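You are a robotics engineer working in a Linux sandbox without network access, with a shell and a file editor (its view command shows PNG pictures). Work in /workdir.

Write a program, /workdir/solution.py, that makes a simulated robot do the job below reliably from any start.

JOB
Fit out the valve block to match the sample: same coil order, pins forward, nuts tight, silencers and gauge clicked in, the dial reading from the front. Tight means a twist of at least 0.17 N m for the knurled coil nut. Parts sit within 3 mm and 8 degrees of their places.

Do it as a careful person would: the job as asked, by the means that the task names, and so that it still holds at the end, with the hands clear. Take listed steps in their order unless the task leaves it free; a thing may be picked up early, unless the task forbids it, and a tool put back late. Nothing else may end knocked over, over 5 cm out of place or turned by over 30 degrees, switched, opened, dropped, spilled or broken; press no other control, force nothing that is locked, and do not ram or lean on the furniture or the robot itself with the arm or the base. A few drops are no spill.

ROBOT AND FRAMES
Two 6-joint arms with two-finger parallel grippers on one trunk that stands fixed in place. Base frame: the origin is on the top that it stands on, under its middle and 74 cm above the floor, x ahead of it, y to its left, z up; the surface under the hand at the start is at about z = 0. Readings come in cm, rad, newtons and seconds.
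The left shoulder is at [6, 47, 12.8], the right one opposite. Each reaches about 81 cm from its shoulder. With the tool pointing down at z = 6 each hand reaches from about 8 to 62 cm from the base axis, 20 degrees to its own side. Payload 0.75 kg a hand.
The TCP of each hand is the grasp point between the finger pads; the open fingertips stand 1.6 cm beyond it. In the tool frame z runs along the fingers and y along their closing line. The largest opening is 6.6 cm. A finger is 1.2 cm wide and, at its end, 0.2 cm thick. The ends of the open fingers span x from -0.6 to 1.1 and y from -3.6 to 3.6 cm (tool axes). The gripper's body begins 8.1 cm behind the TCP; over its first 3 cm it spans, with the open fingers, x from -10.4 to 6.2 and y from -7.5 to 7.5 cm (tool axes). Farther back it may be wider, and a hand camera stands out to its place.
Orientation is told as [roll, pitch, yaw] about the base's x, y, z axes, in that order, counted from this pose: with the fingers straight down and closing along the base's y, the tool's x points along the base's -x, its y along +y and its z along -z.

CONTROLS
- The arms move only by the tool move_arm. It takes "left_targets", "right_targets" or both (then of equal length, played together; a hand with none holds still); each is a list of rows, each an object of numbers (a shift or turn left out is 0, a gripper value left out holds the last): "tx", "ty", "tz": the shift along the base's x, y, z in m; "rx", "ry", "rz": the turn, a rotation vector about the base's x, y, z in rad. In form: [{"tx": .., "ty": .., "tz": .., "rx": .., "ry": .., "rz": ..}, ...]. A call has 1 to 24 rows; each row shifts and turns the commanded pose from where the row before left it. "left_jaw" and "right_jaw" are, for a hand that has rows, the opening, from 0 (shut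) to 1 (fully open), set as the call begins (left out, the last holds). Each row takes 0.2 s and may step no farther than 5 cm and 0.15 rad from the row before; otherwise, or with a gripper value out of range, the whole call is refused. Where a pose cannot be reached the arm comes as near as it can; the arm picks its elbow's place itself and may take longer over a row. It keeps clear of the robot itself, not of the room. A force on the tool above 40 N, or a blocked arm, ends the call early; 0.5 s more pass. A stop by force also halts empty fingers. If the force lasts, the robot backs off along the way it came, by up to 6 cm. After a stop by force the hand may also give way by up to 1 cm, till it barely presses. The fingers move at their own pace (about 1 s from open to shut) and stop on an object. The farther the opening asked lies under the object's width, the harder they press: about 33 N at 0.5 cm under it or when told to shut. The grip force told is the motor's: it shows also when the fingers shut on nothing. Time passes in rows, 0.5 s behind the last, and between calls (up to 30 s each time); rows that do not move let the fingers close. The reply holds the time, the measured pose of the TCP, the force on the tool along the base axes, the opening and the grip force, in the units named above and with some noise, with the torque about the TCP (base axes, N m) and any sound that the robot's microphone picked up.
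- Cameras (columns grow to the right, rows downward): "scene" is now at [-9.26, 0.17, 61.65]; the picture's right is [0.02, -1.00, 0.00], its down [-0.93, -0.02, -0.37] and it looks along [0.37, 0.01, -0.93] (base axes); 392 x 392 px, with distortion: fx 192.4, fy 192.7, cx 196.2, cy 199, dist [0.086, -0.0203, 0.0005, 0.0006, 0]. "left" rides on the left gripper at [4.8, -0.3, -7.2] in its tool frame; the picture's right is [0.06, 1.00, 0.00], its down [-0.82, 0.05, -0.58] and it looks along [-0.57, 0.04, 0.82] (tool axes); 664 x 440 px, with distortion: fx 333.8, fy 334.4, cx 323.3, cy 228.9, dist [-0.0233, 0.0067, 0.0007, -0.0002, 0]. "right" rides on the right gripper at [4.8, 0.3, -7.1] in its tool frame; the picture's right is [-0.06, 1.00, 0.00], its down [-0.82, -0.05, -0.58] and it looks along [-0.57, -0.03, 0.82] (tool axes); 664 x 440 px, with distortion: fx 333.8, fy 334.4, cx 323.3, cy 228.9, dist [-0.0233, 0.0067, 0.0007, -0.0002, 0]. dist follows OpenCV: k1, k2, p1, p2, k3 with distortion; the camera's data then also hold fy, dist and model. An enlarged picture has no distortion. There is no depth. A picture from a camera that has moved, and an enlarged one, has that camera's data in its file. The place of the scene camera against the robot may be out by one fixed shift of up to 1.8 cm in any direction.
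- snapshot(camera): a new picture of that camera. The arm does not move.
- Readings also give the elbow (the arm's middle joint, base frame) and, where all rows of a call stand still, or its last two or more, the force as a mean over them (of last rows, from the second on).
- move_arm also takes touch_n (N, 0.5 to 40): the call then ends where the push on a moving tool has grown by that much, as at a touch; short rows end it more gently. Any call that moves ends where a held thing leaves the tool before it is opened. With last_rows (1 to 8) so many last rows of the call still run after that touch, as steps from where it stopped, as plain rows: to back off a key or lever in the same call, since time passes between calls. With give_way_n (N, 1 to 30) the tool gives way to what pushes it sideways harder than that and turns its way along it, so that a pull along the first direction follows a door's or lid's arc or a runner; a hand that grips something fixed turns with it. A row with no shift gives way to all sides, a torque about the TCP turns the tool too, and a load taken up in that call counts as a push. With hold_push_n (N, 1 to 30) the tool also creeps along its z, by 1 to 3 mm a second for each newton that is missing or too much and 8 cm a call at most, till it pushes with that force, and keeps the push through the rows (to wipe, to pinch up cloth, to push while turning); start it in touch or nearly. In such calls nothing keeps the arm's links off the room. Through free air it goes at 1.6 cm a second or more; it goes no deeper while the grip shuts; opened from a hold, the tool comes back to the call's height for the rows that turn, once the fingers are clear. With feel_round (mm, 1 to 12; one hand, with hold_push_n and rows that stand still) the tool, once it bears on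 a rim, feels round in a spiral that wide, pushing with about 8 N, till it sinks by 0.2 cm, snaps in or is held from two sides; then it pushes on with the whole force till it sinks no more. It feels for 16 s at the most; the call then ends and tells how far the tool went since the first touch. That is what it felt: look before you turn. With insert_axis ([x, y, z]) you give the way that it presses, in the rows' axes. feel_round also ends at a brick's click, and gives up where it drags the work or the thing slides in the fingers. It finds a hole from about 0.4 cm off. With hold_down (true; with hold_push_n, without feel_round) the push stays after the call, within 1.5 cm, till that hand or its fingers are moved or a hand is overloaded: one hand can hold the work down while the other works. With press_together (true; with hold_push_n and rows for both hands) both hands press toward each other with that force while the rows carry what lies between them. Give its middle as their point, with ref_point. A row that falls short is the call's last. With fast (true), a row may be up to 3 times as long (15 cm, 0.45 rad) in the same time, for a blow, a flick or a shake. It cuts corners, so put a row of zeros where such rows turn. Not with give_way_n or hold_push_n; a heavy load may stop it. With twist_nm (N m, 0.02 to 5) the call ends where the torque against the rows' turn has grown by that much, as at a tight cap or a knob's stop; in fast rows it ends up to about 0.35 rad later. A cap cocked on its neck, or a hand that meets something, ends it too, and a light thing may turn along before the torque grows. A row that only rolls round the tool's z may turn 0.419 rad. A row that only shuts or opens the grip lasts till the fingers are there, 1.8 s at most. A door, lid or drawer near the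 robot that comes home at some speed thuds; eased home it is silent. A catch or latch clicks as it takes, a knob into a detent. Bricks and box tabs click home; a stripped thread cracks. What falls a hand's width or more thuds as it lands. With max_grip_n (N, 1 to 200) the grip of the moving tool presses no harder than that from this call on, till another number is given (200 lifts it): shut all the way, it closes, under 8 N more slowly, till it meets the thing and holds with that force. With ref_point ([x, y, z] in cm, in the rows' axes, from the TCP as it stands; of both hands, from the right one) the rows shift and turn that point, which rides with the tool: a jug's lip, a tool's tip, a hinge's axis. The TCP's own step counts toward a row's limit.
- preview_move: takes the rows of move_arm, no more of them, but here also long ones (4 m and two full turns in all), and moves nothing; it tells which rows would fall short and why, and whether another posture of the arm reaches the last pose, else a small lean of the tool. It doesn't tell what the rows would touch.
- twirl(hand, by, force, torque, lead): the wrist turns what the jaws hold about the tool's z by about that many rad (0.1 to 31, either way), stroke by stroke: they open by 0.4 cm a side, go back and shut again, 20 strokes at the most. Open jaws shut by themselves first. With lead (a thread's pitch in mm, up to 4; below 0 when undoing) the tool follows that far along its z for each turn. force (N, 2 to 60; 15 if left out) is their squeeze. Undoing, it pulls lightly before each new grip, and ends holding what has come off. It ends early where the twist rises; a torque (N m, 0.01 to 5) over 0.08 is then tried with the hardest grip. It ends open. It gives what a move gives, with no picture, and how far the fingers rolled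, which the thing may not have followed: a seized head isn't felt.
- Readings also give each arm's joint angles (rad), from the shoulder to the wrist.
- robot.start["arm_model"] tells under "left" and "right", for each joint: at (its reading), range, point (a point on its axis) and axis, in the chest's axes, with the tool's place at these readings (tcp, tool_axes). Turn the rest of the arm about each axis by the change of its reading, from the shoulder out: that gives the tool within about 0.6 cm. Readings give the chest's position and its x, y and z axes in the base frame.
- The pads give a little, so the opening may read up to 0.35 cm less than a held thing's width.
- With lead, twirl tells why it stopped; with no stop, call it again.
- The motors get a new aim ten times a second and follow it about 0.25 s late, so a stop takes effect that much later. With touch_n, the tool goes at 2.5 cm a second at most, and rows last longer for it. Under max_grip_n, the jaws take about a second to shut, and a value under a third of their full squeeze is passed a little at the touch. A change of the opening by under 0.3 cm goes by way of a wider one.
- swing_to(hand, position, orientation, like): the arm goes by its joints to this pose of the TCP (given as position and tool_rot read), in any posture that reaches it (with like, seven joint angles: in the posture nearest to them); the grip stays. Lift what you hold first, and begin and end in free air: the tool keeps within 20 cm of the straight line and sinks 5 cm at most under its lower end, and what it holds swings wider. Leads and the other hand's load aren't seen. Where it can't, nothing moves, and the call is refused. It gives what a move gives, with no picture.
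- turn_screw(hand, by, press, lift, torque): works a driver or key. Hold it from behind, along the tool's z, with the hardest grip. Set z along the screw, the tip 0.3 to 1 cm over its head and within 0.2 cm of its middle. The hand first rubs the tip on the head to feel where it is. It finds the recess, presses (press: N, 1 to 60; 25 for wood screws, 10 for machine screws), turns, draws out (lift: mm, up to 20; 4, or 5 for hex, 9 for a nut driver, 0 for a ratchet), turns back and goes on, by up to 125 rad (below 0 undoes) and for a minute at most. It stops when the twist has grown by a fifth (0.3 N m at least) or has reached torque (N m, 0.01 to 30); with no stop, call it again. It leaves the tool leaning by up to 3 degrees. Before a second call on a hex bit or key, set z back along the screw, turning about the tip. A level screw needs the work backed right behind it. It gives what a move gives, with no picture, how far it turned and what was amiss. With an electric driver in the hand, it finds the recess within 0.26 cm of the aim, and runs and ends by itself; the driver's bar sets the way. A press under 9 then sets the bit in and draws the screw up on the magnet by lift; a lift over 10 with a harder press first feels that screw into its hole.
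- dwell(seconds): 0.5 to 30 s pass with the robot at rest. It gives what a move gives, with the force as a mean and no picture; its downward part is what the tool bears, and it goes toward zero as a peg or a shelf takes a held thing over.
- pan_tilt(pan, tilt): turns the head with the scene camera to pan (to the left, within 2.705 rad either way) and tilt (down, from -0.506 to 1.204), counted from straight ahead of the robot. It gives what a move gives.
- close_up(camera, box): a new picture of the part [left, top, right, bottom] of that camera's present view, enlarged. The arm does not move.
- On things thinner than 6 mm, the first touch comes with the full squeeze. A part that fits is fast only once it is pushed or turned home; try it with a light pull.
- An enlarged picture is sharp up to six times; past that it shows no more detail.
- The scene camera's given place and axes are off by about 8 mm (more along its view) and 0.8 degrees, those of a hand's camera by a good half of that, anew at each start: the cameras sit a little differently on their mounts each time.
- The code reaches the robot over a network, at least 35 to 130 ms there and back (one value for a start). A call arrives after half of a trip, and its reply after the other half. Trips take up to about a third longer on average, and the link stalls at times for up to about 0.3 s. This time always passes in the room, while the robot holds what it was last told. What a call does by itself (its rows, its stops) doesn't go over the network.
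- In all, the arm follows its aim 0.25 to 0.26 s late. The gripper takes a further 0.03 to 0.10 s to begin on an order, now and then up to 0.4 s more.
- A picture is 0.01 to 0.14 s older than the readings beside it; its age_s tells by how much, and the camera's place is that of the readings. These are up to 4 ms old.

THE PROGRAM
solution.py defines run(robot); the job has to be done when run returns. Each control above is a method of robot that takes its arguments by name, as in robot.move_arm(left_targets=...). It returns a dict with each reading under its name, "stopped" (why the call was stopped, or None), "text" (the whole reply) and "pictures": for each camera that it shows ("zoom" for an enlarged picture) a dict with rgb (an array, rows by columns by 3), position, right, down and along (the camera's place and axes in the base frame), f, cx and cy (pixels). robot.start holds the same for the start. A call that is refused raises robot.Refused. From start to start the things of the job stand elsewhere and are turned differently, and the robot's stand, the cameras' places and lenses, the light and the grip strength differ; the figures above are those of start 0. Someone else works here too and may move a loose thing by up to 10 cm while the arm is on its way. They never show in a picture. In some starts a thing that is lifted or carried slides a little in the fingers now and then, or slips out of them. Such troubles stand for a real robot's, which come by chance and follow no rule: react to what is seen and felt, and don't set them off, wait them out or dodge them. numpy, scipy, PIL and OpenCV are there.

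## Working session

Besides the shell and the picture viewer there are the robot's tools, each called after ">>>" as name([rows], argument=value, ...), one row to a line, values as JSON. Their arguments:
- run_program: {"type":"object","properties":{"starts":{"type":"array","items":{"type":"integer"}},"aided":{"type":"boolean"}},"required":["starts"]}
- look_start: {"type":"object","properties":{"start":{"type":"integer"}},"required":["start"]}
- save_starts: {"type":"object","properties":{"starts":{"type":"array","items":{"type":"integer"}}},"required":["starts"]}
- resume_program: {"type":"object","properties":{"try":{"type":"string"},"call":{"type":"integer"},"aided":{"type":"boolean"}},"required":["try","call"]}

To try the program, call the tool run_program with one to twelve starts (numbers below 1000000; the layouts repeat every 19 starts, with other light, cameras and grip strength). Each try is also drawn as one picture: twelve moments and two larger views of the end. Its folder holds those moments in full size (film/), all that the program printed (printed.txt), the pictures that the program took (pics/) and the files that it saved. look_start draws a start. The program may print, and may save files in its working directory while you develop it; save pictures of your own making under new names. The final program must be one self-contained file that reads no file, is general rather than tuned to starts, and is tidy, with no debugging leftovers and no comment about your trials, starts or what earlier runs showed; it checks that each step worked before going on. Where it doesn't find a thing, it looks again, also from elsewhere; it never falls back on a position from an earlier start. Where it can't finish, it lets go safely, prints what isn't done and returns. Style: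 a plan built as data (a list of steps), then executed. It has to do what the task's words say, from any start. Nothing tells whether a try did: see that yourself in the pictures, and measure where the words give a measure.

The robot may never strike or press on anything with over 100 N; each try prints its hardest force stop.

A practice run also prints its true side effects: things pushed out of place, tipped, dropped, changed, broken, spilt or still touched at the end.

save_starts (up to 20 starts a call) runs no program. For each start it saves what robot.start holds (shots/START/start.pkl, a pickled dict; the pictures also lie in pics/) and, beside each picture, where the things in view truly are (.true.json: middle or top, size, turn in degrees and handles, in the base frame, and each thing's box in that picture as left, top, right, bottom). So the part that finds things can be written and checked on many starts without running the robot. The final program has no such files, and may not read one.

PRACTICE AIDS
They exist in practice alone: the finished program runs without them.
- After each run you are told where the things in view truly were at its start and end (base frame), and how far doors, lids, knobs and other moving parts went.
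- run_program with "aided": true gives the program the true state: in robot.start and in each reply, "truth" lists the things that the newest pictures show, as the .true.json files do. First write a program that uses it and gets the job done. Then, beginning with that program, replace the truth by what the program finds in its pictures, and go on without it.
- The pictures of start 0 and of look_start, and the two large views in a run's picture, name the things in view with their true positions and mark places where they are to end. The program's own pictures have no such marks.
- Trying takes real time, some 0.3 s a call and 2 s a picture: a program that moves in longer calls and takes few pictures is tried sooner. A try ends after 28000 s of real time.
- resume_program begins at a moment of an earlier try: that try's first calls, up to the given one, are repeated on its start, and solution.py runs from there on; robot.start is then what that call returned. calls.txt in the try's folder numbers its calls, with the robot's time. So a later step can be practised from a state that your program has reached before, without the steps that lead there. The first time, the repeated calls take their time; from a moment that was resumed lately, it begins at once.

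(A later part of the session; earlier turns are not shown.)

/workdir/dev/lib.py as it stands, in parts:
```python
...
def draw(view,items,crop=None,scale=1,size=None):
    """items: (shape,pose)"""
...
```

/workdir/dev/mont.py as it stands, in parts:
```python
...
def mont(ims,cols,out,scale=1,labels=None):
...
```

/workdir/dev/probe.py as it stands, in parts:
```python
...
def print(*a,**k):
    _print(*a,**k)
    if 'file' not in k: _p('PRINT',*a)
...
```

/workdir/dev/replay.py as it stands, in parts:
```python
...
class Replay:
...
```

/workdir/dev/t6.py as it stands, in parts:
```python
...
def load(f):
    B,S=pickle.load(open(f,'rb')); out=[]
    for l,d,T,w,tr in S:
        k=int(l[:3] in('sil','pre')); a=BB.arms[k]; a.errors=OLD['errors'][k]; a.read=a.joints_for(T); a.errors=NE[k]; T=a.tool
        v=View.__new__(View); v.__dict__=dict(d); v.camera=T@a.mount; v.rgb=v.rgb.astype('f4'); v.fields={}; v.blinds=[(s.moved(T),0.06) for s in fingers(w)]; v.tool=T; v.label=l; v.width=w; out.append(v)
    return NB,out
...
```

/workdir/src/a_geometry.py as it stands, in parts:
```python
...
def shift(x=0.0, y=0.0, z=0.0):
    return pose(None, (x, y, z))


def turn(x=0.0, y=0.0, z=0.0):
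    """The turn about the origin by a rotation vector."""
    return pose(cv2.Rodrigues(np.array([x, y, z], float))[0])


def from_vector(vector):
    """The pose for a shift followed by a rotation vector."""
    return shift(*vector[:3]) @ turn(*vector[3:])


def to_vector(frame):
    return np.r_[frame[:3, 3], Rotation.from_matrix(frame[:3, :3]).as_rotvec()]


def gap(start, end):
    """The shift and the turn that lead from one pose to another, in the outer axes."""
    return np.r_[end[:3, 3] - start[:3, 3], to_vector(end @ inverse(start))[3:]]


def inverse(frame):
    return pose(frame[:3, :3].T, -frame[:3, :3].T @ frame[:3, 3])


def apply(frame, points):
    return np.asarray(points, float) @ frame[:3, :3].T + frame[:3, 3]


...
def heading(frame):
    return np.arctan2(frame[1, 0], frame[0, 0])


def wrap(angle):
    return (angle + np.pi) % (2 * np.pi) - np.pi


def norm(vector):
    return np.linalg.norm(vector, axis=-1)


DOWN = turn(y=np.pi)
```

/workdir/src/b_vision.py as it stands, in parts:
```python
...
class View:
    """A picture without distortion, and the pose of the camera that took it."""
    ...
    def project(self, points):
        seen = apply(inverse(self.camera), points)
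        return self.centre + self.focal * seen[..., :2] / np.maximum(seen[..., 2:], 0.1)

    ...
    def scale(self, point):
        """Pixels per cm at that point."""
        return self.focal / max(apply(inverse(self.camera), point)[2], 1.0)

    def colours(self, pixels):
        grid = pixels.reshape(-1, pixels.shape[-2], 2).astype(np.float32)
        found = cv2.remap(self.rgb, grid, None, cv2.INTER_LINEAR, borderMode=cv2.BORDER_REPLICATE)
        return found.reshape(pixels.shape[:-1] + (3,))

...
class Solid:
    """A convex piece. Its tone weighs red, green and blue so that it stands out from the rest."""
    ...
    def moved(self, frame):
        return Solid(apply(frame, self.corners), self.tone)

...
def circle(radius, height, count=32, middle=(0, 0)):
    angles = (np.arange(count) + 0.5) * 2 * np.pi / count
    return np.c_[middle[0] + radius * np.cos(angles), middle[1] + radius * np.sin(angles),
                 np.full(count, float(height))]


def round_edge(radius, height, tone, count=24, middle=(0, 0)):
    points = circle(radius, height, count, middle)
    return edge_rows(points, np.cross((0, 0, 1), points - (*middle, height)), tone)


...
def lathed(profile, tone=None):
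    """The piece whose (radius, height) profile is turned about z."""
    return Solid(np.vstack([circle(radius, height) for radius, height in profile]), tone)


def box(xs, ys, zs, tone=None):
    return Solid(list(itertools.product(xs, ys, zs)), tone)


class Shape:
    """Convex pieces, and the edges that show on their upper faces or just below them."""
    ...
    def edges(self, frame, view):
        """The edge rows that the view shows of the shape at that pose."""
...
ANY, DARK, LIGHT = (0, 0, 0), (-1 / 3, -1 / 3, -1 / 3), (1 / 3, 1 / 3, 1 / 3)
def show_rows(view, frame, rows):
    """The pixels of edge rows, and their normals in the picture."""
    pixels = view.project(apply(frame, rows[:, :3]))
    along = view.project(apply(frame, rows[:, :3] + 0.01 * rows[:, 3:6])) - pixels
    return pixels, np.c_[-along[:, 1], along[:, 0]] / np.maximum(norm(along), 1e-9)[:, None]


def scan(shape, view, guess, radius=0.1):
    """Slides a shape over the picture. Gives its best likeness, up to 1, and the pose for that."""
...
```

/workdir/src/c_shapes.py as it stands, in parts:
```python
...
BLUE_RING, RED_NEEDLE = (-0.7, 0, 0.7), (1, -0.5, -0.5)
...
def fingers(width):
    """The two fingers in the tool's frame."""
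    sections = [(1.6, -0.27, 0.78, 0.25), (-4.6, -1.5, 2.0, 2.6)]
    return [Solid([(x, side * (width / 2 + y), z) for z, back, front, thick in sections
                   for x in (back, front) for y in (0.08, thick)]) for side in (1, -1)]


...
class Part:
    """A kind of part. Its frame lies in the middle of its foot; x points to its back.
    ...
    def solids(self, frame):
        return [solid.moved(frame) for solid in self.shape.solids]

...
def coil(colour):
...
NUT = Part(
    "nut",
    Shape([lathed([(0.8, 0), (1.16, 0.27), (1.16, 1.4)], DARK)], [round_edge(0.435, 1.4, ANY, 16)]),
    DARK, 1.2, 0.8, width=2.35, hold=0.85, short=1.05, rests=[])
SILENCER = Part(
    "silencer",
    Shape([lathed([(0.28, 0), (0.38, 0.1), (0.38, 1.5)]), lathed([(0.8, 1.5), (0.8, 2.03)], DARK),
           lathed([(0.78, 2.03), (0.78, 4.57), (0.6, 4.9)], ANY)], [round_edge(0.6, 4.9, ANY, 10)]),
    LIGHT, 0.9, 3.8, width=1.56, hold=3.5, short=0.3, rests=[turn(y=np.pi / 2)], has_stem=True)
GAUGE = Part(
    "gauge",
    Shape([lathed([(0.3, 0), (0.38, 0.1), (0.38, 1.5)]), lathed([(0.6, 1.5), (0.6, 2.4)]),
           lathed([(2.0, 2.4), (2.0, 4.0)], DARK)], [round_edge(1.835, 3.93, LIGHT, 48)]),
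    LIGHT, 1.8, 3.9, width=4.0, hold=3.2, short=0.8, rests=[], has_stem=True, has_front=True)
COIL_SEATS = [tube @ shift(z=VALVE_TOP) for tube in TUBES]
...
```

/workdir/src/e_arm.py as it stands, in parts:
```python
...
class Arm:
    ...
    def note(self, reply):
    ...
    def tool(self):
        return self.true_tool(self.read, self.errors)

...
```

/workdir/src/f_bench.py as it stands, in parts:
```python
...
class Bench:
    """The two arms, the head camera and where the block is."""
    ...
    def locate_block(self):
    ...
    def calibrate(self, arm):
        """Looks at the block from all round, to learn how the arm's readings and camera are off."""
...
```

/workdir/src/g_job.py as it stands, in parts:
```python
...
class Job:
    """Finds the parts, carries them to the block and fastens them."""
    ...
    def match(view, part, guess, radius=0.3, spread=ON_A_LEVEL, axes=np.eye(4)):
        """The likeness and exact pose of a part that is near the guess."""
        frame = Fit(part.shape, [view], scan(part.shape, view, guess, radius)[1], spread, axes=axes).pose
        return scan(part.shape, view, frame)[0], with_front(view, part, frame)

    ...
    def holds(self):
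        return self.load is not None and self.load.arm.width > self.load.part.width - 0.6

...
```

View /workdir/v/a.png

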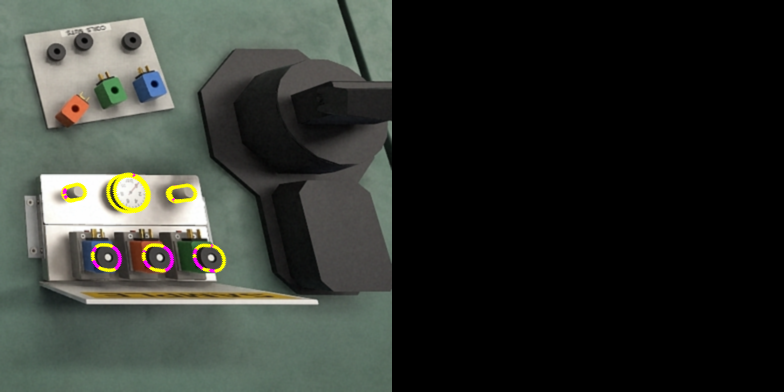

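```bash
cd /workdir && cat > dev/data.py <<'E'
# builds, per run, a list of hand-camera pictures with the calibrated camera pose and the truth
import sys,pickle,os; sys.path.insert(0,'dev')
from lib import *; from replay import *; from mont import mont
def build(run):
    R=Replay('runs/'+run); b=Bench(R); b.locate_block()
    for a in b.arms: b.calibrate(a)
    out=[]
    for n in range(R.k+1,len(R.log)+1):
        name,k,r=R.log[n-1]
        if name in('move_arm','swing_to'):
            for a in b.arms:
                if a.side+'_targets' in k or k.get('hand')==a.side: a.note(r)
        if name=='close_up' and k['camera']!='scene':
            a=b.arms[k['camera']=='right']
            out.append(dict(run=run,n=n,file=R.files[n],pic=r['pictures']['zoom'],tool=a.tool,camera=a.tool@a.mount,width=a.width,truth=r.get('truth'),side=a.side,block=b.block))
    pickle.dump(out,open(f'runs/{run}/shots.pkl','wb'))
def shots(run):
    return pickle.load(open(f'runs/{run}/shots.pkl','rb'))
def view_of(s):
    v=View(dict(s['pic'],rgb=cv2.imread(s['file'])[...,::-1].copy()),s['camera'])
    v.blinds=[(solid.moved(s['tool']),0.06) for solid in fingers(s['width'])]
    return v
if __name__=='__main__':
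    for run in sys.argv[1:]: build(run)
E
(python dev/data.py 015_start0 015_start4 & python dev/data.py 015_start12 015_start16; wait)
cat > dev/r2.py <<'E'
import sys; sys.path.insert(0,'dev')
from data import *
W={'nut':2.25,'coil':2.1,'sil':1.44,'gau':3.86}
for run in ['015_start0','015_start4','015_start12','015_start16']:
    S=shots(run); last=None
    for s in S:
        for key,w in W.items():
            if abs(s['width']-w)<0.06:
                ts=[t for t in s['truth'] if key in t['name']]
                if not ts: continue
                t=min(ts,key=lambda t:norm(np.array(t['centre'])-s['tool'][:3,3]))
                rel=apply(inverse(s['tool']),t['centre']); lean=np.degrees(np.arccos(-s['tool'][2,2]))
                if norm(rel)<4: print(run[4:],s['n'],key,rel.round(2),'tilt',t['tilt'],'lean %.0f'%lean)
E
python dev/r2.py | awk '{printf "%s; ", $0; if (NR%3==0) print ""}'
```

```text
start0 102 coil [-0.69 -0.26  0.87] tilt 0 lean 0; start0 129 coil [0.49 0.31 0.85] tilt 1 lean 0; start0 154 coil [-0.63 -0.21  0.81] tilt 0 lean 0; 
start0 182 coil [0.41 0.26 0.75] tilt 1 lean 0; start0 211 nut [0.1  0.31 0.93] tilt 2 lean 0; start0 302 nut [0.14 0.31 1.02] tilt 2 lean 0; 
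start0 386 nut [ 0.42 -0.08  1.06] tilt 2 lean 0; start0 392 nut [ 0.42 -0.11  1.09] tilt 19 lean 18; start0 396 nut [ 0.42 -0.05  1.13] tilt 20 lean 18; 
start0 418 nut [-0.24  0.27  1.19] tilt 2 lean 1; start0 496 sil [-0.1   0.19  1.21] tilt 0 lean 0; start0 522 sil [-0.28  0.02  1.45] tilt 0 lean 0; 
start0 562 gau [-0.16  0.06  1.99] tilt 0 lean 0; start4 93 coil [0.61 0.22 0.8 ] tilt 1 lean 0; start4 117 coil [-0.67 -0.23  0.97] tilt 0 lean 0; 
start4 149 coil [0.49 0.14 0.9 ] tilt 1 lean 0; start4 179 coil [0.61 0.28 0.9 ] tilt 1 lean 0; start4 211 nut [0.09 0.3  1.02] tilt 0 lean 0; 
start4 307 nut [-0.02  0.27  1.22] tilt 0 lean 0; start4 519 nut [0.26 0.1  1.01] tilt 2 lean 1; start4 543 nut [-0.08  0.25  1.13] tilt 1 lean 1; 
start4 636 sil [0.33 0.19 1.59] tilt 0 lean 15; start4 687 sil [-0.16  0.06  1.41] tilt 0 lean 0; start4 714 gau [-0.22  0.13  1.78] tilt 0 lean 0; 
start4 724 gau [-0.2   0.19  1.76] tilt 0 lean 0; start4 730 gau [-0.2   0.12  1.82] tilt 0 lean 0; start12 101 coil [-0.76  0.04  0.82] tilt 0 lean 0; 
start12 131 coil [-0.51 -0.07  0.88] tilt 0 lean 0; start12 172 coil [-0.71  0.06  0.71] tilt 0 lean 1; start12 350 nut [ 0.14 -0.11  0.91] tilt 2 lean 0; 
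start12 356 nut [ 0.13 -0.1   0.95] tilt 24 lean 22; start12 452 nut [ 0.39 -0.02  1.04] tilt 2 lean 1; start12 462 nut [ 0.32 -0.04  1.06] tilt 19 lean 18; 
start12 467 nut [ 0.35 -0.12  1.07] tilt 19 lean 17; start12 474 nut [ 0.38 -0.05  1.02] tilt 19 lean 18; start12 625 sil [1.14 0.14 1.71] tilt 1 lean 55; 
start12 639 sil [1.19 0.12 1.67] tilt 2 lean 55; start12 651 sil [1.11 0.15 1.73] tilt 1 lean 55; start12 700 sil [-0.37 -0.14  1.85] tilt 1 lean 1; 
start12 712 sil [-0.47 -0.16  1.89] tilt 14 lean 15; start12 759 sil [-0.17 -0.08  1.27] tilt 0 lean 0; start12 786 gau [0.08 0.02 1.83] tilt 1 lean 0; 
start12 793 gau [0.14 0.02 1.92] tilt 1 lean 0; start16 96 coil [-0.88  0.06  0.95] tilt 0 lean 0; start16 122 coil [-0.79  0.12  0.93] tilt 1 lean 29; 
start16 127 coil [-0.71  0.17  0.87] tilt 9 lean 38; start16 137 coil [-0.69  0.1   0.91] tilt 9 lean 38; start16 148 coil [-0.74  0.18  0.88] tilt 9 lean 38; 
start16 152 coil [-0.93  0.09  1.24] tilt 11 lean 38; start16 162 coil [-0.93  0.17  1.21] tilt 11 lean 38; start16 170 coil [-0.85  0.32  1.29] tilt 11 lean 37; 
start16 176 coil [-0.78  0.41  1.18] tilt 8 lean 37; start16 180 coil [-0.73  0.37  1.18] tilt 7 lean 38; start16 184 coil [-0.77  0.34  1.18] tilt 7 lean 38; 
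start16 190 coil [-0.74  0.36  1.13] tilt 6 lean 37; start16 226 coil [-0.76  0.17  0.99] tilt 1 lean 30; start16 231 coil [-0.74  0.12  0.94] tilt 9 lean 38; 
start16 236 coil [-0.74  0.1   0.97] tilt 9 lean 38; start16 242 coil [-0.73  0.16  1.  ] tilt 9 lean 38; start16 247 coil [-0.74  0.12  0.99] tilt 9 lean 38; 
start16 253 coil [-0.73  0.09  0.9 ] tilt 9 lean 38; start16 265 coil [-0.59  0.33  1.02] tilt 8 lean 38; start16 276 coil [-0.58  0.33  1.04] tilt 8 lean 38; 
start16 282 coil [-0.56  0.31  1.  ] tilt 7 lean 37; start16 287 coil [-0.6   0.34  1.03] tilt 8 lean 38; start16 294 coil [-0.56  0.34  1.02] tilt 7 lean 37; 
start16 363 coil [-0.83  0.09  0.84] tilt 0 lean 1; start16 390 nut [-0.17  0.1   1.02] tilt 2 lean 0; start16 480 nut [-0.19  0.08  1.11] tilt 1 lean 1; 
start16 573 sil [-0.2   0.3   1.18] tilt 0 lean 0; start16 709 sil [-0.3   0.2   1.35] tilt 0 lean 0; start16 735 gau [0.34 0.06 2.07] tilt 0 lean 0; 
```

```bash
cd /workdir && cat > dev/r3.py <<'E'
import sys; sys.path.insert(0,'dev')
from data import *
ims=[]
for run,ns in (('015_start4',[192,198,200,211,225,287,399,543]),('015_start12',[334,350,367,434]),('015_start16',[390,480]),('015_start0',[211,386])):
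    for s in shots(run):
        if s['n'] in ns:
            v=view_of(s); ts=[t for t in s['truth'] if 'nut' in t['name']]
            t=min(ts,key=lambda t:norm(v.project(np.array(t['centre']))-v.size/2)+ (0 if s['width']>2.4 else 100*norm(np.array(t['centre'])-s['tool'][:3,3])))
            ims.append(draw(v,[],(np.array(t['centre']),2.0),size=300))
mont(ims,4,'v/a.png')
E
python dev/r3.py
```

```text
(no output)
```

View /workdir/v/a.png

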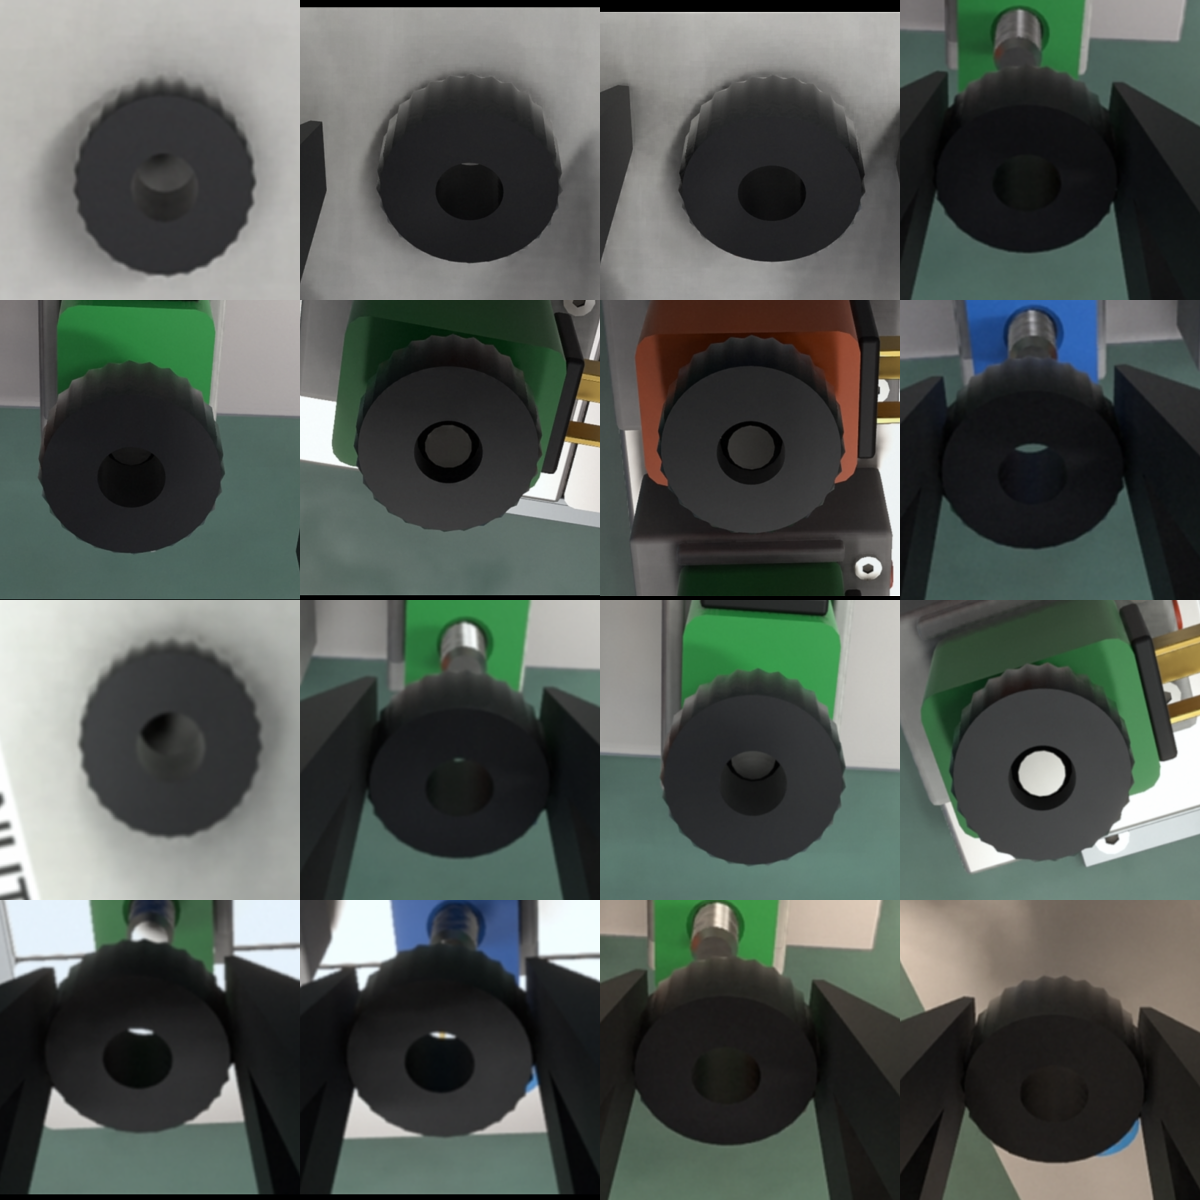

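```bash
cd /workdir && cat > dev/r4.py <<'E'
import sys; sys.path.insert(0,'dev')
from data import *
RUNS=['015_start0','015_start4','015_start12','015_start16']
cases=[]
for run in RUNS:
    S=shots(run); offs=None
    for s in S:
        v=None
        for t in s['truth']:
            if 'nut' in t['name'] and t['tilt']<3:
                c=np.array(t['centre']); 
                if norm(c[:2]-s['tool'][:2,3])<1.5 and abs(s['tool'][2,2])>.99:
                    held=s['width']<2.4
                    z=np.mean(t['foot_top_z'])-.7
                    if held: z=c[2]-.7
                    cases.append((s,view_of(s),shift(c[0],c[1],z),'held' if held else ('seat' if z>8 else 'far' if s['tool'][2,3]>14 else 'near')))
print(len(cases))
def evaluate(shape,show=False):
    part=Part('nut',shape,DARK,1.2,.8,2.35,.85,1.05,[]); res={}; ims=[]
    for s,v,g,kind in cases:
        l,f=Job.match(v,part,g,0.8)
        res.setdefault(kind,[]).append((l,f[2,3]-g[2,3]))
        if show: ims.append(draw(v,[(shape,f)],(apply(f,(0,0,.8)),1.7),size=200))
    print('   '.join('%s n%d like %.2f/%.2f dz %.2f±%.2f'%(k,len(r),np.min(np.array(r)[:,0]),np.mean(np.array(r)[:,0]),np.mean(np.array(r)[:,1]),np.std(np.array(r)[:,1])) for k,r in sorted(res.items())))
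    if show: mont(ims[:48],8,'v/a.png')
if __name__=='__main__':
    evaluate(NUT.shape)
    for tone in (DARK,ANY):
      for rim in (0,1):
        for r0,z0,r1 in ((.8,.27,1.16),(1.1,.15,1.17),(1.1,.25,1.17)):
            print(tone is DARK,rim,r0,z0,r1,end=' ')
            evaluate(Shape([lathed([(r0,0 if r0<1 else z0-.05),(r1,z0),(r1,1.32),(1.15,1.4)],tone)],[round_edge(.435,1.4,ANY,16)]+[round_edge(1.15,1.4,ANY,24)]*rim))
E
python dev/r4.py
```

```text
67
far n11 like 0.74/0.78 dz -0.24±0.08   held n12 like 0.44/0.51 dz -0.21±0.05   near n24 like 0.77/0.82 dz -0.15±0.10   seat n20 like 0.35/0.65 dz -0.05±0.13
True 0 0.8 0.27 1.16 far n11 like 0.73/0.77 dz -0.14±0.07   held n12 like 0.42/0.52 dz -0.17±0.06   near n24 like 0.76/0.82 dz -0.11±0.11   seat n20 like 0.33/0.65 dz 0.03±0.13
True 0 1.1 0.15 1.17 far n11 like 0.73/0.78 dz -0.19±0.11   held n12 like 0.44/0.53 dz -0.28±0.15   near n24 like 0.75/0.82 dz -0.12±0.12   seat n20 like 0.35/0.64 dz -0.04±0.11
True 0 1.1 0.25 1.17 far n11 like 0.73/0.78 dz -0.20±0.10   held n12 like 0.47/0.55 dz -0.23±0.06   near n24 like 0.76/0.82 dz -0.14±0.12   seat n20 like 0.36/0.64 dz -0.03±0.10
True 1 0.8 0.27 1.16 far n11 like 0.75/0.80 dz -0.10±0.09   held n12 like 0.44/0.50 dz -0.11±0.05   near n24 like 0.73/0.79 dz -0.06±0.07   seat n20 like 0.41/0.65 dz 0.05±0.15
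True 1 1.1 0.15 1.17 far n11 like 0.74/0.80 dz -0.11±0.08   held n12 like 0.45/0.51 dz -0.10±0.04   near n24 like 0.73/0.79 dz -0.05±0.04   seat n20 like 0.40/0.64 dz 0.02±0.15
True 1 1.1 0.25 1.17 far n11 like 0.76/0.80 dz -0.16±0.09   held n12 like 0.46/0.52 dz -0.12±0.05   near n24 like 0.73/0.79 dz -0.06±0.06   seat n20 like 0.42/0.65 dz 0.02±0.16
False 0 0.8 0.27 1.16 far n11 like 0.69/0.74 dz -0.12±0.09   held n12 like 0.40/0.47 dz -0.15±0.06   near n24 like 0.69/0.76 dz -0.12±0.05   seat n20 like 0.61/0.71 dz -0.07±0.04
False 0 1.1 0.15 1.17 far n11 like 0.70/0.74 dz -0.19±0.11   held n12 like 0.43/0.49 dz -0.30±0.08   near n24 like 0.69/0.75 dz -0.18±0.09   seat n20 like 0.60/0.71 dz -0.15±0.06
False 0 1.1 0.25 1.17 far n11 like 0.69/0.74 dz -0.20±0.10   held n12 like 0.43/0.48 dz -0.21±0.05   near n24 like 0.69/0.76 dz -0.15±0.06   seat n20 like 0.59/0.71 dz -0.11±0.05
False 1 0.8 0.27 1.16 far n11 like 0.73/0.77 dz -0.10±0.08   held n12 like 0.43/0.48 dz -0.13±0.04   near n24 like 0.70/0.75 dz -0.09±0.04   seat n20 like 0.60/0.69 dz -0.08±0.04
False 1 1.1 0.15 1.17 far n11 like 0.73/0.77 dz -0.11±0.09   held n12 like 0.42/0.46 dz -0.13±0.05   near n24 like 0.70/0.75 dz -0.08±0.04   seat n20 like 0.60/0.70 dz -0.09±0.05
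False 1 1.1 0.25 1.17 far n11 like 0.73/0.77 dz -0.16±0.10   held n12 like 0.43/0.48 dz -0.15±0.04   near n24 like 0.70/0.75 dz -0.10±0.05   seat n20 like 0.59/0.70 dz -0.09±0.05
```

```bash
cd /workdir && cat > dev/r5.py <<'E'
import sys; sys.path.insert(0,'dev')
from data import *
ims=[]
g=shift(14.62,-8.88,.8)@turn(*np.radians([106.6,34.8,-106.5]))
for s in shots('015_start12'):
    if s['n'] in (553,576,599,560,583,606,608) or 603<s['n']<620 or s['n'] in (625,668):
        v=view_of(s)
        gg=g if s['n']<620 else shift(12.03,2.08,1.1) if s['n']>660 else s['tool']@DOWN@from_vector(np.r_[-3.07,.06,-3.29,0,np.radians(54.4),0])
        l,f=Job.match(v,SILENCER,gg,.8); print(s['n'],round(l,2),to_vector(f),round(scan(SILENCER.shape,v,gg,.8)[0],2))
        ims.append(draw(v,[(SILENCER.shape,f)],(apply(f,(0,0,2.8)),3.2),size=330))
mont(ims,4,'v/a.png')
E
python dev/r5.py
```

```text
553 0.68 [14.691 -8.849  0.438  1.859  0.61  -1.861] 0.65
560 0.14 [ 12.796 -10.659   0.935   1.895   0.578  -1.877] 0.35
576 0.7 [14.687 -8.841  0.47   1.867  0.614 -1.857] 0.7
583 0.32 [14.644 -8.914  0.776  1.857  0.603 -1.861] 0.34
599 0.71 [14.665 -8.847  0.41   1.863  0.614 -1.86 ] 0.69
607 0.68 [14.695 -8.966  0.645  1.893  0.608 -1.843] 0.71
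609 0.69 [14.686 -8.92   0.623  1.881  0.61  -1.845] 0.71
625 0.56 [12.407  1.988  4.425  0.029 -0.025  2.073] 0.51
668 0.0 [12.03  2.08  1.1   0.    0.    0.  ] 0.0
```

View /workdir/v/a.png

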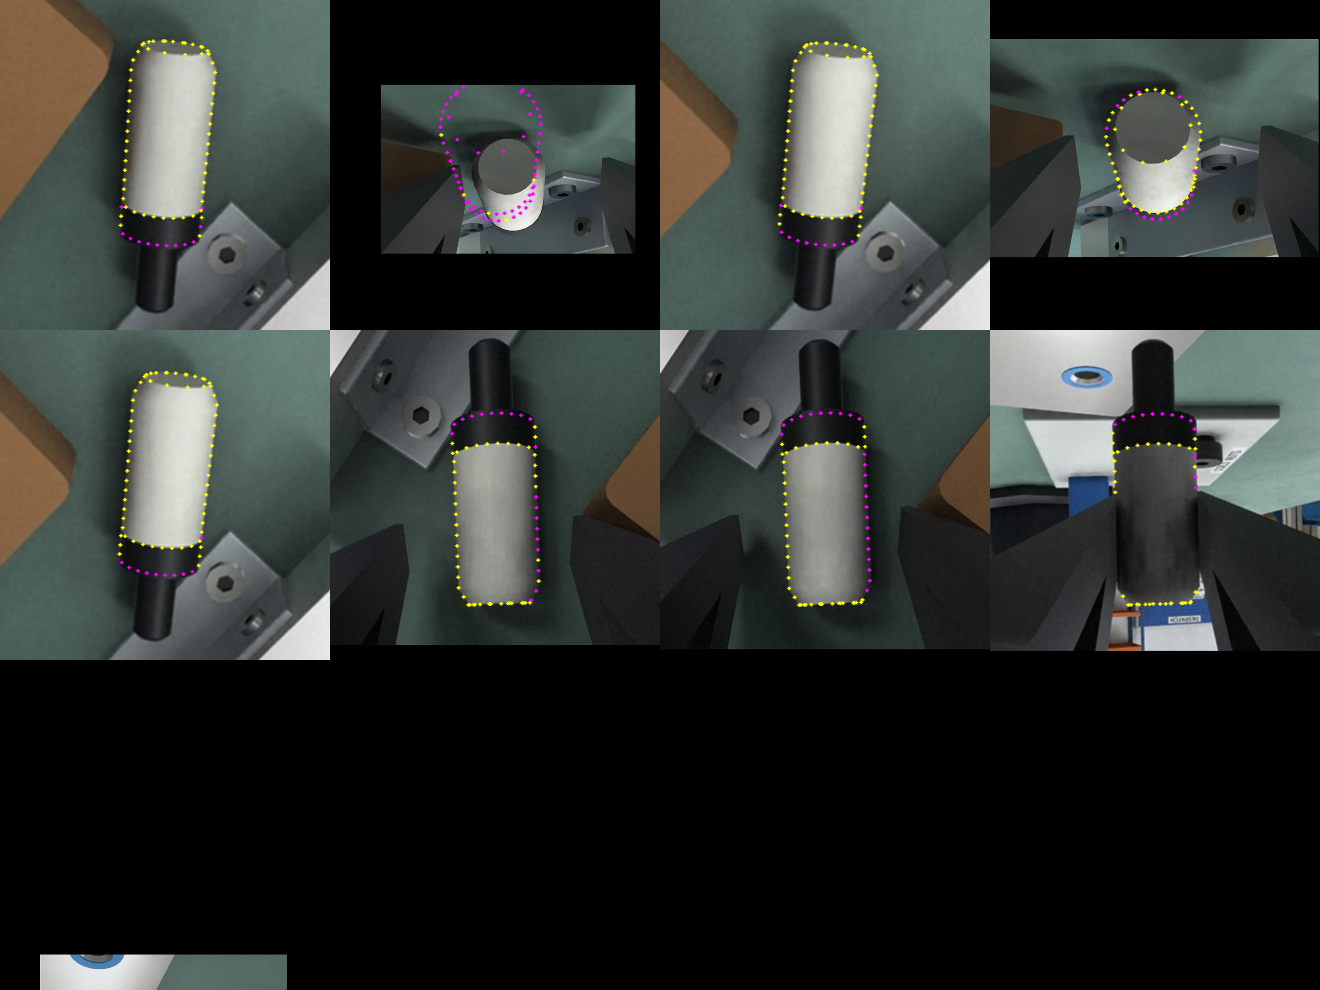

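```bash
cd /workdir && cat > dev/r6.py <<'E'
import sys; sys.path.insert(0,'dev')
from data import *
RUNS=['015_start0','015_start4','015_start12','015_start16']
ims=[]
for run in RUNS:
    for s in shots(run):
        for t in s['truth']:
            if 'gauge' in t['name']:
                c=np.array(t['centre'])
                if norm(c[:2]-s['tool'][:2,3])<1.5:
                    v=view_of(s); g=shift(c[0],c[1],c[2]-2)
                    l,f=Job.match(v,GAUGE,g,.8); out=[]
                    for z in (3.8,3.9,4.0):
                        rings=np.array([circle(r,z,180) for r in np.linspace(.6,1.3,8)])
                        red=(v.colours(v.project(apply(f,rings)))@RED_NEEDLE).mean(0); w=(red-(red.max()+np.median(red))/2).clip(0)
                        out.append(np.degrees(wrap(heading(f)+np.arctan2(*(w@rings[0])[1::-1])-np.radians(t['yaw']+90))))
                    grid=np.stack(np.meshgrid(*[np.linspace(-2,2,200)]*2,[3.93]),-1)[:,:,0]
                    im=v.colours(v.project(apply(f,grid))); red=im@RED_NEEDLE; w=(red-(np.percentile(red,99.7)+np.median(red))/2).clip(0)*(norm(grid[...,:2])<1.6)
                    P=grid[...,:2].reshape(-1,2); m=np.average(P,0,w.ravel()); C=np.cov(P.T,aweights=w.ravel()); e=np.linalg.eigh(C)[1][:,1]; e*=np.sign(e@m)
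                    print(run[4:],s['n'],round(l,2),'dz %.2f'%(f[2,3]-g[2,3]),np.round(out,1),'pca %.1f'%np.degrees(wrap(heading(f)+np.arctan2(e[1],e[0])-np.radians(t['yaw']+90))),m)
                    ims.append(im.astype(np.uint8)[::-1,:,::-1].copy())
mont(ims,6,'v/a.png')
E
python dev/r6.py
```

```text
start0 535 0.56 dz -0.00 [133.4 134.7 136.2] pca 134.9 [-0.486  0.501]
start0 548 0.56 dz 0.00 [133.2 134.6 136.2] pca 134.9 [-0.49   0.506]
start0 554 0.73 dz -0.05 [131.4 135.2 138.9] pca 134.9 [-0.42   0.448]
start0 556 0.71 dz -0.05 [131.2 135.3 139.4] pca 134.9 [-0.396  0.425]
start0 562 0.68 dz -0.03 [130.9 135.  139.1] pca 134.8 [-0.319  0.333]
start0 571 0.94 dz 0.01 [133.  134.8 136.6] pca 134.9 [-0.482  0.502]
start4 700 0.57 dz -0.01 [132.9 134.2 135.7] pca 134.3 [-0.48   0.494]
start4 706 0.66 dz -0.04 [131.5 134.7 138. ] pca 134.4 [-0.385  0.405]
start4 708 0.66 dz -0.04 [130.9 134.7 138.3] pca 134.4 [-0.362  0.38 ]
start4 714 0.64 dz -0.01 [131.4 135.4 139.4] pca 135.0 [-0.224  0.225]
start4 724 0.66 dz -0.03 [131.4 135.3 139.3] pca 135.2 [-0.212  0.21 ]
start4 730 0.57 dz 0.03 [130.6 134.6 138.6] pca 134.0 [-0.224  0.226]
start4 748 0.92 dz -0.01 [132.7 134.4 136.1] pca 134.4 [-0.46   0.475]
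start12 772 0.58 dz -0.04 [132.6 134.3 136.1] pca 134.3 [-0.47   0.487]
start12 778 0.68 dz -0.05 [130.9 134.6 138.2] pca 134.2 [-0.351  0.367]
start12 780 0.69 dz -0.05 [130.8 134.9 139. ] pca 134.3 [-0.276  0.282]
start12 786 0.64 dz -0.08 [130.4 134.9 139.1] pca 134.3 [-0.186  0.178]
start12 793 0.61 dz 0.01 [130.7 135.2 139.5] pca 134.6 [-0.189  0.178]
start12 807 0.91 dz 0.01 [133.3 135.1 136.8] pca 135.0 [-0.457  0.471]
start16 721 0.72 dz 0.01 [133.9 134.9 135.8] pca 134.9 [-0.484  0.494]
start16 727 0.85 dz -0.01 [132.1 135.1 137.8] pca 134.8 [-0.378  0.392]
start16 729 0.85 dz 0.00 [132.  135.1 138.4] pca 134.8 [-0.405  0.424]
start16 735 0.71 dz -0.00 [131.2 134.7 138.3] pca 134.4 [-0.194  0.187]
start16 747 0.93 dz 0.01 [133.8 135.2 136.6] pca 135.2 [-0.457  0.469]
```

View /workdir/v/a.png

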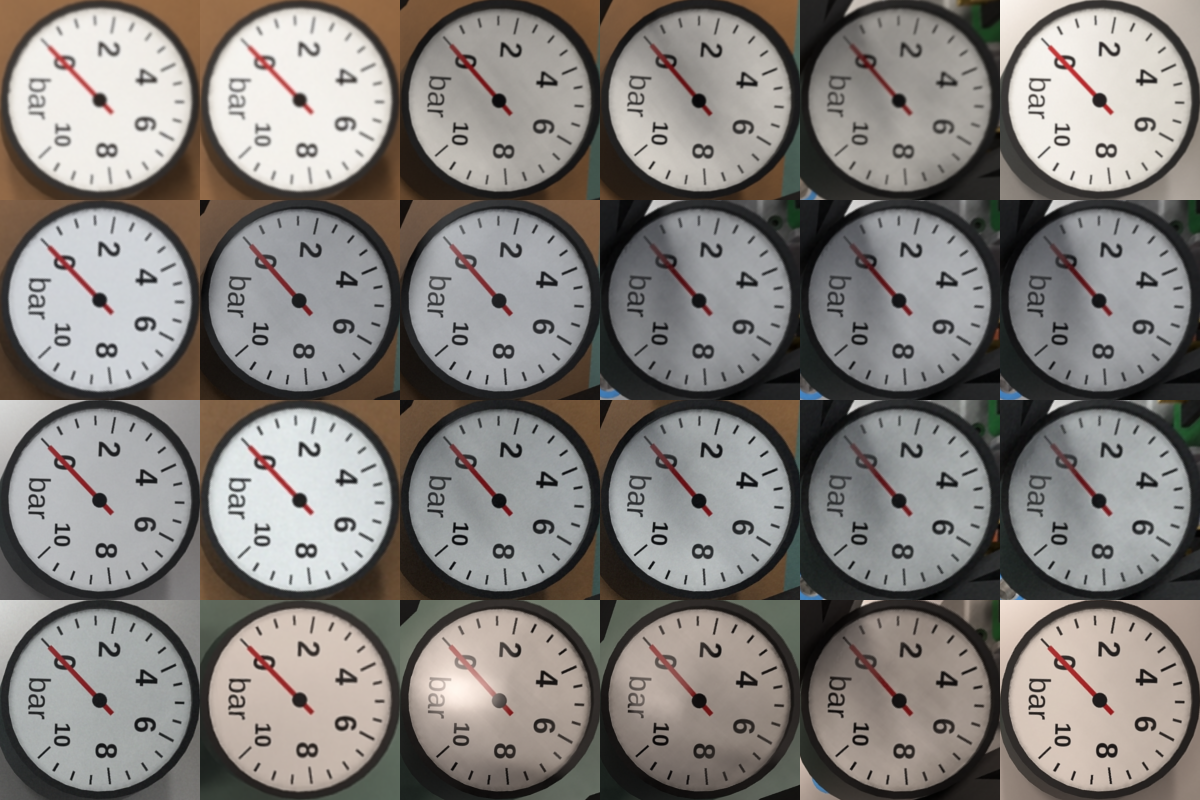

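```bash
cd /workdir && cat > dev/r7.py <<'E'
import sys; sys.path.insert(0,'dev')
from data import *
RUNS=['015_start0','015_start4','015_start12','015_start16']
def cases(key,H,W):
    out=[]
    for run in RUNS:
        for s in shots(run):
            for t in s['truth']:
                if key in t['name']:
                    c=np.array(t['centre']); held=abs(s['width']-W)<.07
                    if t['tilt']<3 and norm(c[:2]-s['tool'][:2,3])<1.9:
                        out.append((s,view_of(s),shift(c[0],c[1],np.mean([c[2]-H/2,t['foot_top_z'][0],t['foot_top_z'][1]-H])),'held' if held else 'far' if s['tool'][2,3]>14 else 'near'))
                    elif t['tilt']>80 and s['n'] in (553,576,599,583,607,609):
                        out.append((s,view_of(s),shift(14.62,-8.88,.78)@turn(*np.radians([106.6,34.8,-106.5])),'lying%d'%(s['n']>600)))
    return out
def evaluate(cs,shape,base):
    import copy; part=copy.copy(base); part.shape=shape; res={}
    for s,v,g,kind in cs:
        l,f=Job.match(v,part,g,0.8); res.setdefault(kind,[]).append((l,f[2,3]-g[2,3]))
    print('  '.join('%s n%d %.2f/%.2f dz %.2f±%.2f'%(k,len(r),np.min(np.array(r)[:,0]),np.mean(np.array(r)[:,0]),np.mean(np.array(r)[:,1]),np.std(np.array(r)[:,1])) for k,r in sorted(res.items())))
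if __name__=='__main__':
    cs=cases('gauge',4,3.86)
    for tone in (DARK,ANY,None):
        evaluate(cs,Shape([lathed([(0.3, 0), (0.38, 0.1), (0.38, 1.5)]), lathed([(0.6, 1.5), (0.6, 2.4)]),lathed([(2.0, 2.4), (2.0, 4.0)], tone)], [round_edge(1.835, 3.93, LIGHT, 48)]),GAUGE)
    cs=cases('silencer',4.9,1.44)
    for stem in (None,DARK):
      for r,rc,rt in ((.78,.8,.6),(.76,.79,.6),(.75,.79,.6),(.75,.77,.58)):
        print(stem is DARK,r,rc,rt,end=' ')
        evaluate(cs,Shape([lathed([(0.28, 0), (0.38, 0.1), (0.38, 1.5)],stem), lathed([(rc, 1.5), (rc, 2.03)], DARK),lathed([(r, 2.03), (r, 4.57), (rt, 4.9)], ANY)], [round_edge(rt, 4.9, ANY, 10)]),SILENCER)
E
python dev/r7.py
```

```text
far n9 0.56/0.74 dz -0.00±0.02  held n7 0.57/0.64 dz -0.02±0.02  near n8 0.66/0.73 dz -0.04±0.02
far n9 0.76/0.85 dz -0.09±0.26  held n7 0.72/0.73 dz -0.02±0.02  near n8 0.76/0.79 dz -0.04±0.02
far n9 0.95/0.96 dz 0.05±0.03  held n7 0.92/0.93 dz 0.00±0.02  near n8 0.93/0.94 dz -0.03±0.02
False 0.78 0.8 0.6 far n18 0.53/0.63 dz -0.06±0.22  held n11 0.41/0.54 dz -0.02±0.02  lying0 n4 0.32/0.60 dz -0.26±0.15  lying1 n2 0.68/0.68 dz -0.15±0.01  near n16 0.55/0.62 dz -0.02±0.02
False 0.76 0.79 0.6 far n18 0.54/0.64 dz 0.30±0.17  held n11 0.45/0.51 dz 0.01±0.04  lying0 n4 0.29/0.57 dz -0.19±0.75  lying1 n2 0.67/0.68 dz 0.05±0.00  near n16 0.52/0.61 dz 0.13±0.05
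False 0.75 0.79 0.6 far n18 0.52/0.63 dz 0.47±0.19  held n11 0.42/0.49 dz 0.04±0.08  lying0 n4 0.30/0.57 dz -0.10±0.27  lying1 n2 0.68/0.69 dz 0.06±0.01  near n16 0.51/0.60 dz 0.19±0.10
False 0.75 0.77 0.58 far n18 0.54/0.64 dz 0.55±0.22  held n11 0.43/0.49 dz 0.14±0.09  lying0 n4 0.31/0.57 dz 0.49±0.24  lying1 n2 0.69/0.70 dz 0.16±0.04  near n16 0.53/0.60 dz 0.25±0.06
True 0.78 0.8 0.6 far n18 0.53/0.64 dz -0.06±0.22  held n11 0.52/0.61 dz -0.04±0.03  lying0 n4 0.32/0.61 dz 0.02±0.02  lying1 n2 0.72/0.72 dz 0.00±0.00  near n16 0.55/0.62 dz -0.03±0.02
True 0.76 0.79 0.6 far n18 0.54/0.64 dz 0.30±0.17  held n11 0.49/0.58 dz -0.01±0.03  lying0 n4 0.29/0.59 dz 0.09±0.03  lying1 n2 0.71/0.71 dz 0.01±0.00  near n16 0.54/0.61 dz 0.13±0.05
True 0.75 0.79 0.6 far n18 0.52/0.63 dz 0.47±0.19  held n11 0.48/0.56 dz 0.01±0.04  lying0 n4 0.30/0.59 dz 0.08±0.02  lying1 n2 0.71/0.72 dz 0.02±0.00  near n16 0.56/0.61 dz 0.20±0.07
True 0.75 0.77 0.58 far n18 0.54/0.64 dz 0.55±0.22  held n11 0.47/0.55 dz 0.14±0.09  lying0 n4 0.31/0.58 dz 0.16±0.04  lying1 n2 0.72/0.72 dz 0.02±0.00  near n16 0.54/0.61 dz 0.24±0.06
```

```bash
cd /workdir && cat > dev/r8.py <<'E'
import sys; sys.path.insert(0,'dev')
from data import *
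RUNS=['015_start0','015_start4','015_start12','015_start16']
COL={'green':[71,117,74],'orange':[172,88,58],'blue':[75,101,148]}
ims=[]
for run in RUNS:
    S=shots(run); B=S[0]['block']
    for s in S:
        for t in s['truth']:
            if 'valve coil' in t['name'] and 3.5<s['width']<3.65:
                c=np.array(t['centre'])
                if abs(c[2]-6.7)<.1 and norm(c[:2]-s['tool'][:2,3])<1.5:
                    seat=min((B@x for x in COIL_SEATS),key=lambda f:norm(f[:3,3]-c)); part=coil(np.array(COL[t['name'].split()[0]],float)); v=view_of(s)
                    l,f=Job.match(v,part,seat,.8); print(run,s['n'],round(l,2),gap(seat,f)*[1,1,1,57,57,57],t['tilt'],t['yaw'])
                    ims.append(draw(v,[(part.shape,f)],(apply(f,(-.5,0,1.8)),2.8),size=300))
mont(ims,4,'v/a.png')
E
python dev/r8.py
```

```text
015_start0 111 0.71 [ 0.02  -0.009  0.065  0.004 -0.154  0.044] 0 -90.0
015_start0 137 0.66 [-0.026 -0.018  0.057 -0.151  1.203 -0.029] 0 -90.0
015_start0 193 0.67 [-0.056 -0.008  0.037 -0.332  1.212 -0.006] 0 -90.0
015_start4 100 0.57 [ 0.011  0.005 -0.021  0.074  0.815  0.018] 0 -90.0
015_start4 130 0.83 [ 0.098 -0.019  0.058  0.011 -0.132 -0.096] 0 -90.0
015_start4 188 0.66 [-0.009  0.031  0.019 -0.052  0.783  0.145] 0 -90.0
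015_start12 110 0.68 [-0.007  0.031  0.069 -0.127 -0.095 -0.387] 0 -90.0
015_start12 141 0.51 [0.235 0.047 0.098 1.9   0.662 0.406] 0 90.0
015_start12 181 0.81 [ 0.046  0.02   0.066  0.068 -0.104 -0.162] 0 -90.0
015_start16 104 0.67 [-0.058 -0.037  0.086 -0.578 -0.316  0.098] 0 90.0
015_start16 373 0.77 [-0.017  0.071  0.099 -0.016  0.084 -0.084] 0 90.0
```

View /workdir/v/a.png

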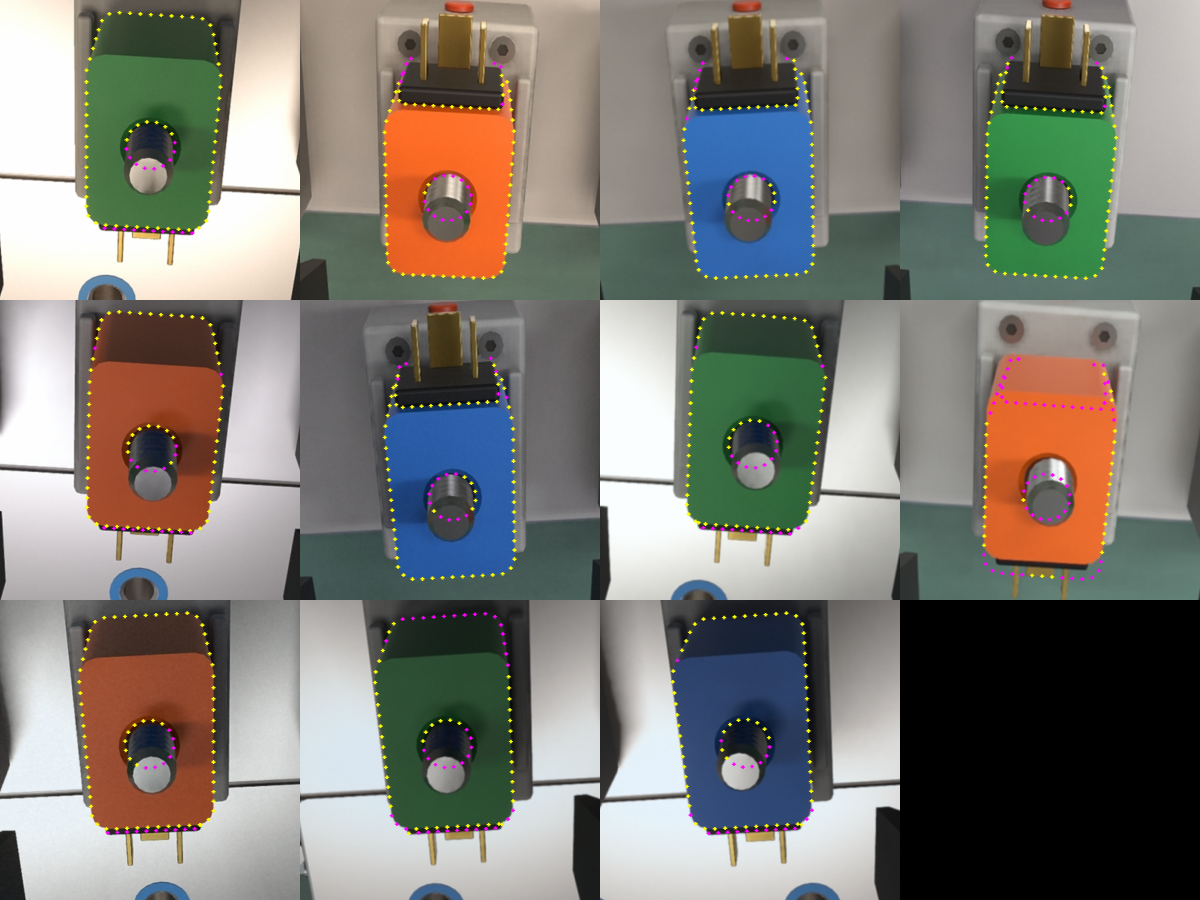

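```bash
cd /workdir && cat > dev/r9.py <<'E'
import sys; sys.path.insert(0,'dev')
from data import *
RUNS=['015_start0','015_start4','015_start12','015_start16']
COL={'green':[71,117,74],'orange':[172,88,58],'blue':[75,101,148]}
def coil_cases():
  cs=[]
  for run in RUNS:
    S=shots(run); B=S[0]['block']; seen=set()
    for s in S:
        for t in s['truth']:
            if 'valve coil' in t['name'] and t['tilt']<2:
                c=np.array(t['centre']); key=(t['name'],*s['tool'][:3,3].round(0))
                if norm(c[:2]-s['tool'][:2,3])<2.0 and key not in seen:
                    seen.add(key)
                    g=shift(c[0],c[1],c[2]-1.5)@turn(z=np.radians(t['yaw']+90))@shift(.6); col=np.array(COL[t['name'].split()[0]],float); v=view_of(s)
                    if not v.holds(v.project(apply(g,[(-2.7,0,1.5),(1.5,0,3)]))).all(): continue
                    cs.append((s,v,g,col))
  return cs
if __name__=='__main__':
    cs=[(s,v,Job.match(v,coil(col),g,.8)[1],col) for s,v,g,col in coil_cases()]; print(len(cs))
    BR=(.45,.2,-.65)
    def score(solid,sel=None):
        tot=0;n=0
        for s,v,f,col in cs:
            if v.scale(f[:3,3])<40: continue
            base=coil(col).shape.solids[:2]
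            sh=Shape([Solid(b.corners) for b in base]+solid); rows=sh.edges(f,v)
            if not len(rows): continue
            px,nm=show_rows(v,f,rows); d=(v.colours((px-1.2*nm)[None])[0]-v.colours((px+1.2*nm)[None])[0]); e=(d*rows[:,6:]).sum(1)
            tot+=np.sum(e/(abs(e)+5)); n+=len(e)
        return tot/(n+100)
    def opt(make,p):
        p=np.array(p,float); best=score(make(p))
        for st in (.1,.05,.02):
            for _ in range(2):
              for i in range(len(p)):
                for d in (st,-st):
                    q=p.copy(); q[i]+=d; sc=score(make(q))
                    if sc>best: best,p=sc,q
        print(p,best); return p
    blades=lambda p:[box((-p[0],-1.78),(s*p[1]-.04,s*p[1]+.04),(p[2],p[3]),BR) for s in (1,-1)]
    earth=lambda p:[box((-p[0],-1.78),(-p[1],p[1]),(p[2]-.04,p[2]+.04),BR)]
    a=opt(blades,[2.7,.55,1.5,2.1]); b=opt(earth,[2.7,.3,.95])
    ims=[draw(v,[(Shape(coil(col).shape.solids[:2]+blades(a)+earth(b)),f)],(apply(f,(-1.3,0,1.8)),2.2),size=300) for s,v,f,col in cs[::4]]
    mont(ims[:12],4,'v/a.png')
E
python dev/r9.py
```

```text
84
[2.62 0.52 1.29 2.02] 0.5844872141547182
[2.68 0.3  0.98] 0.5603184512383336
```

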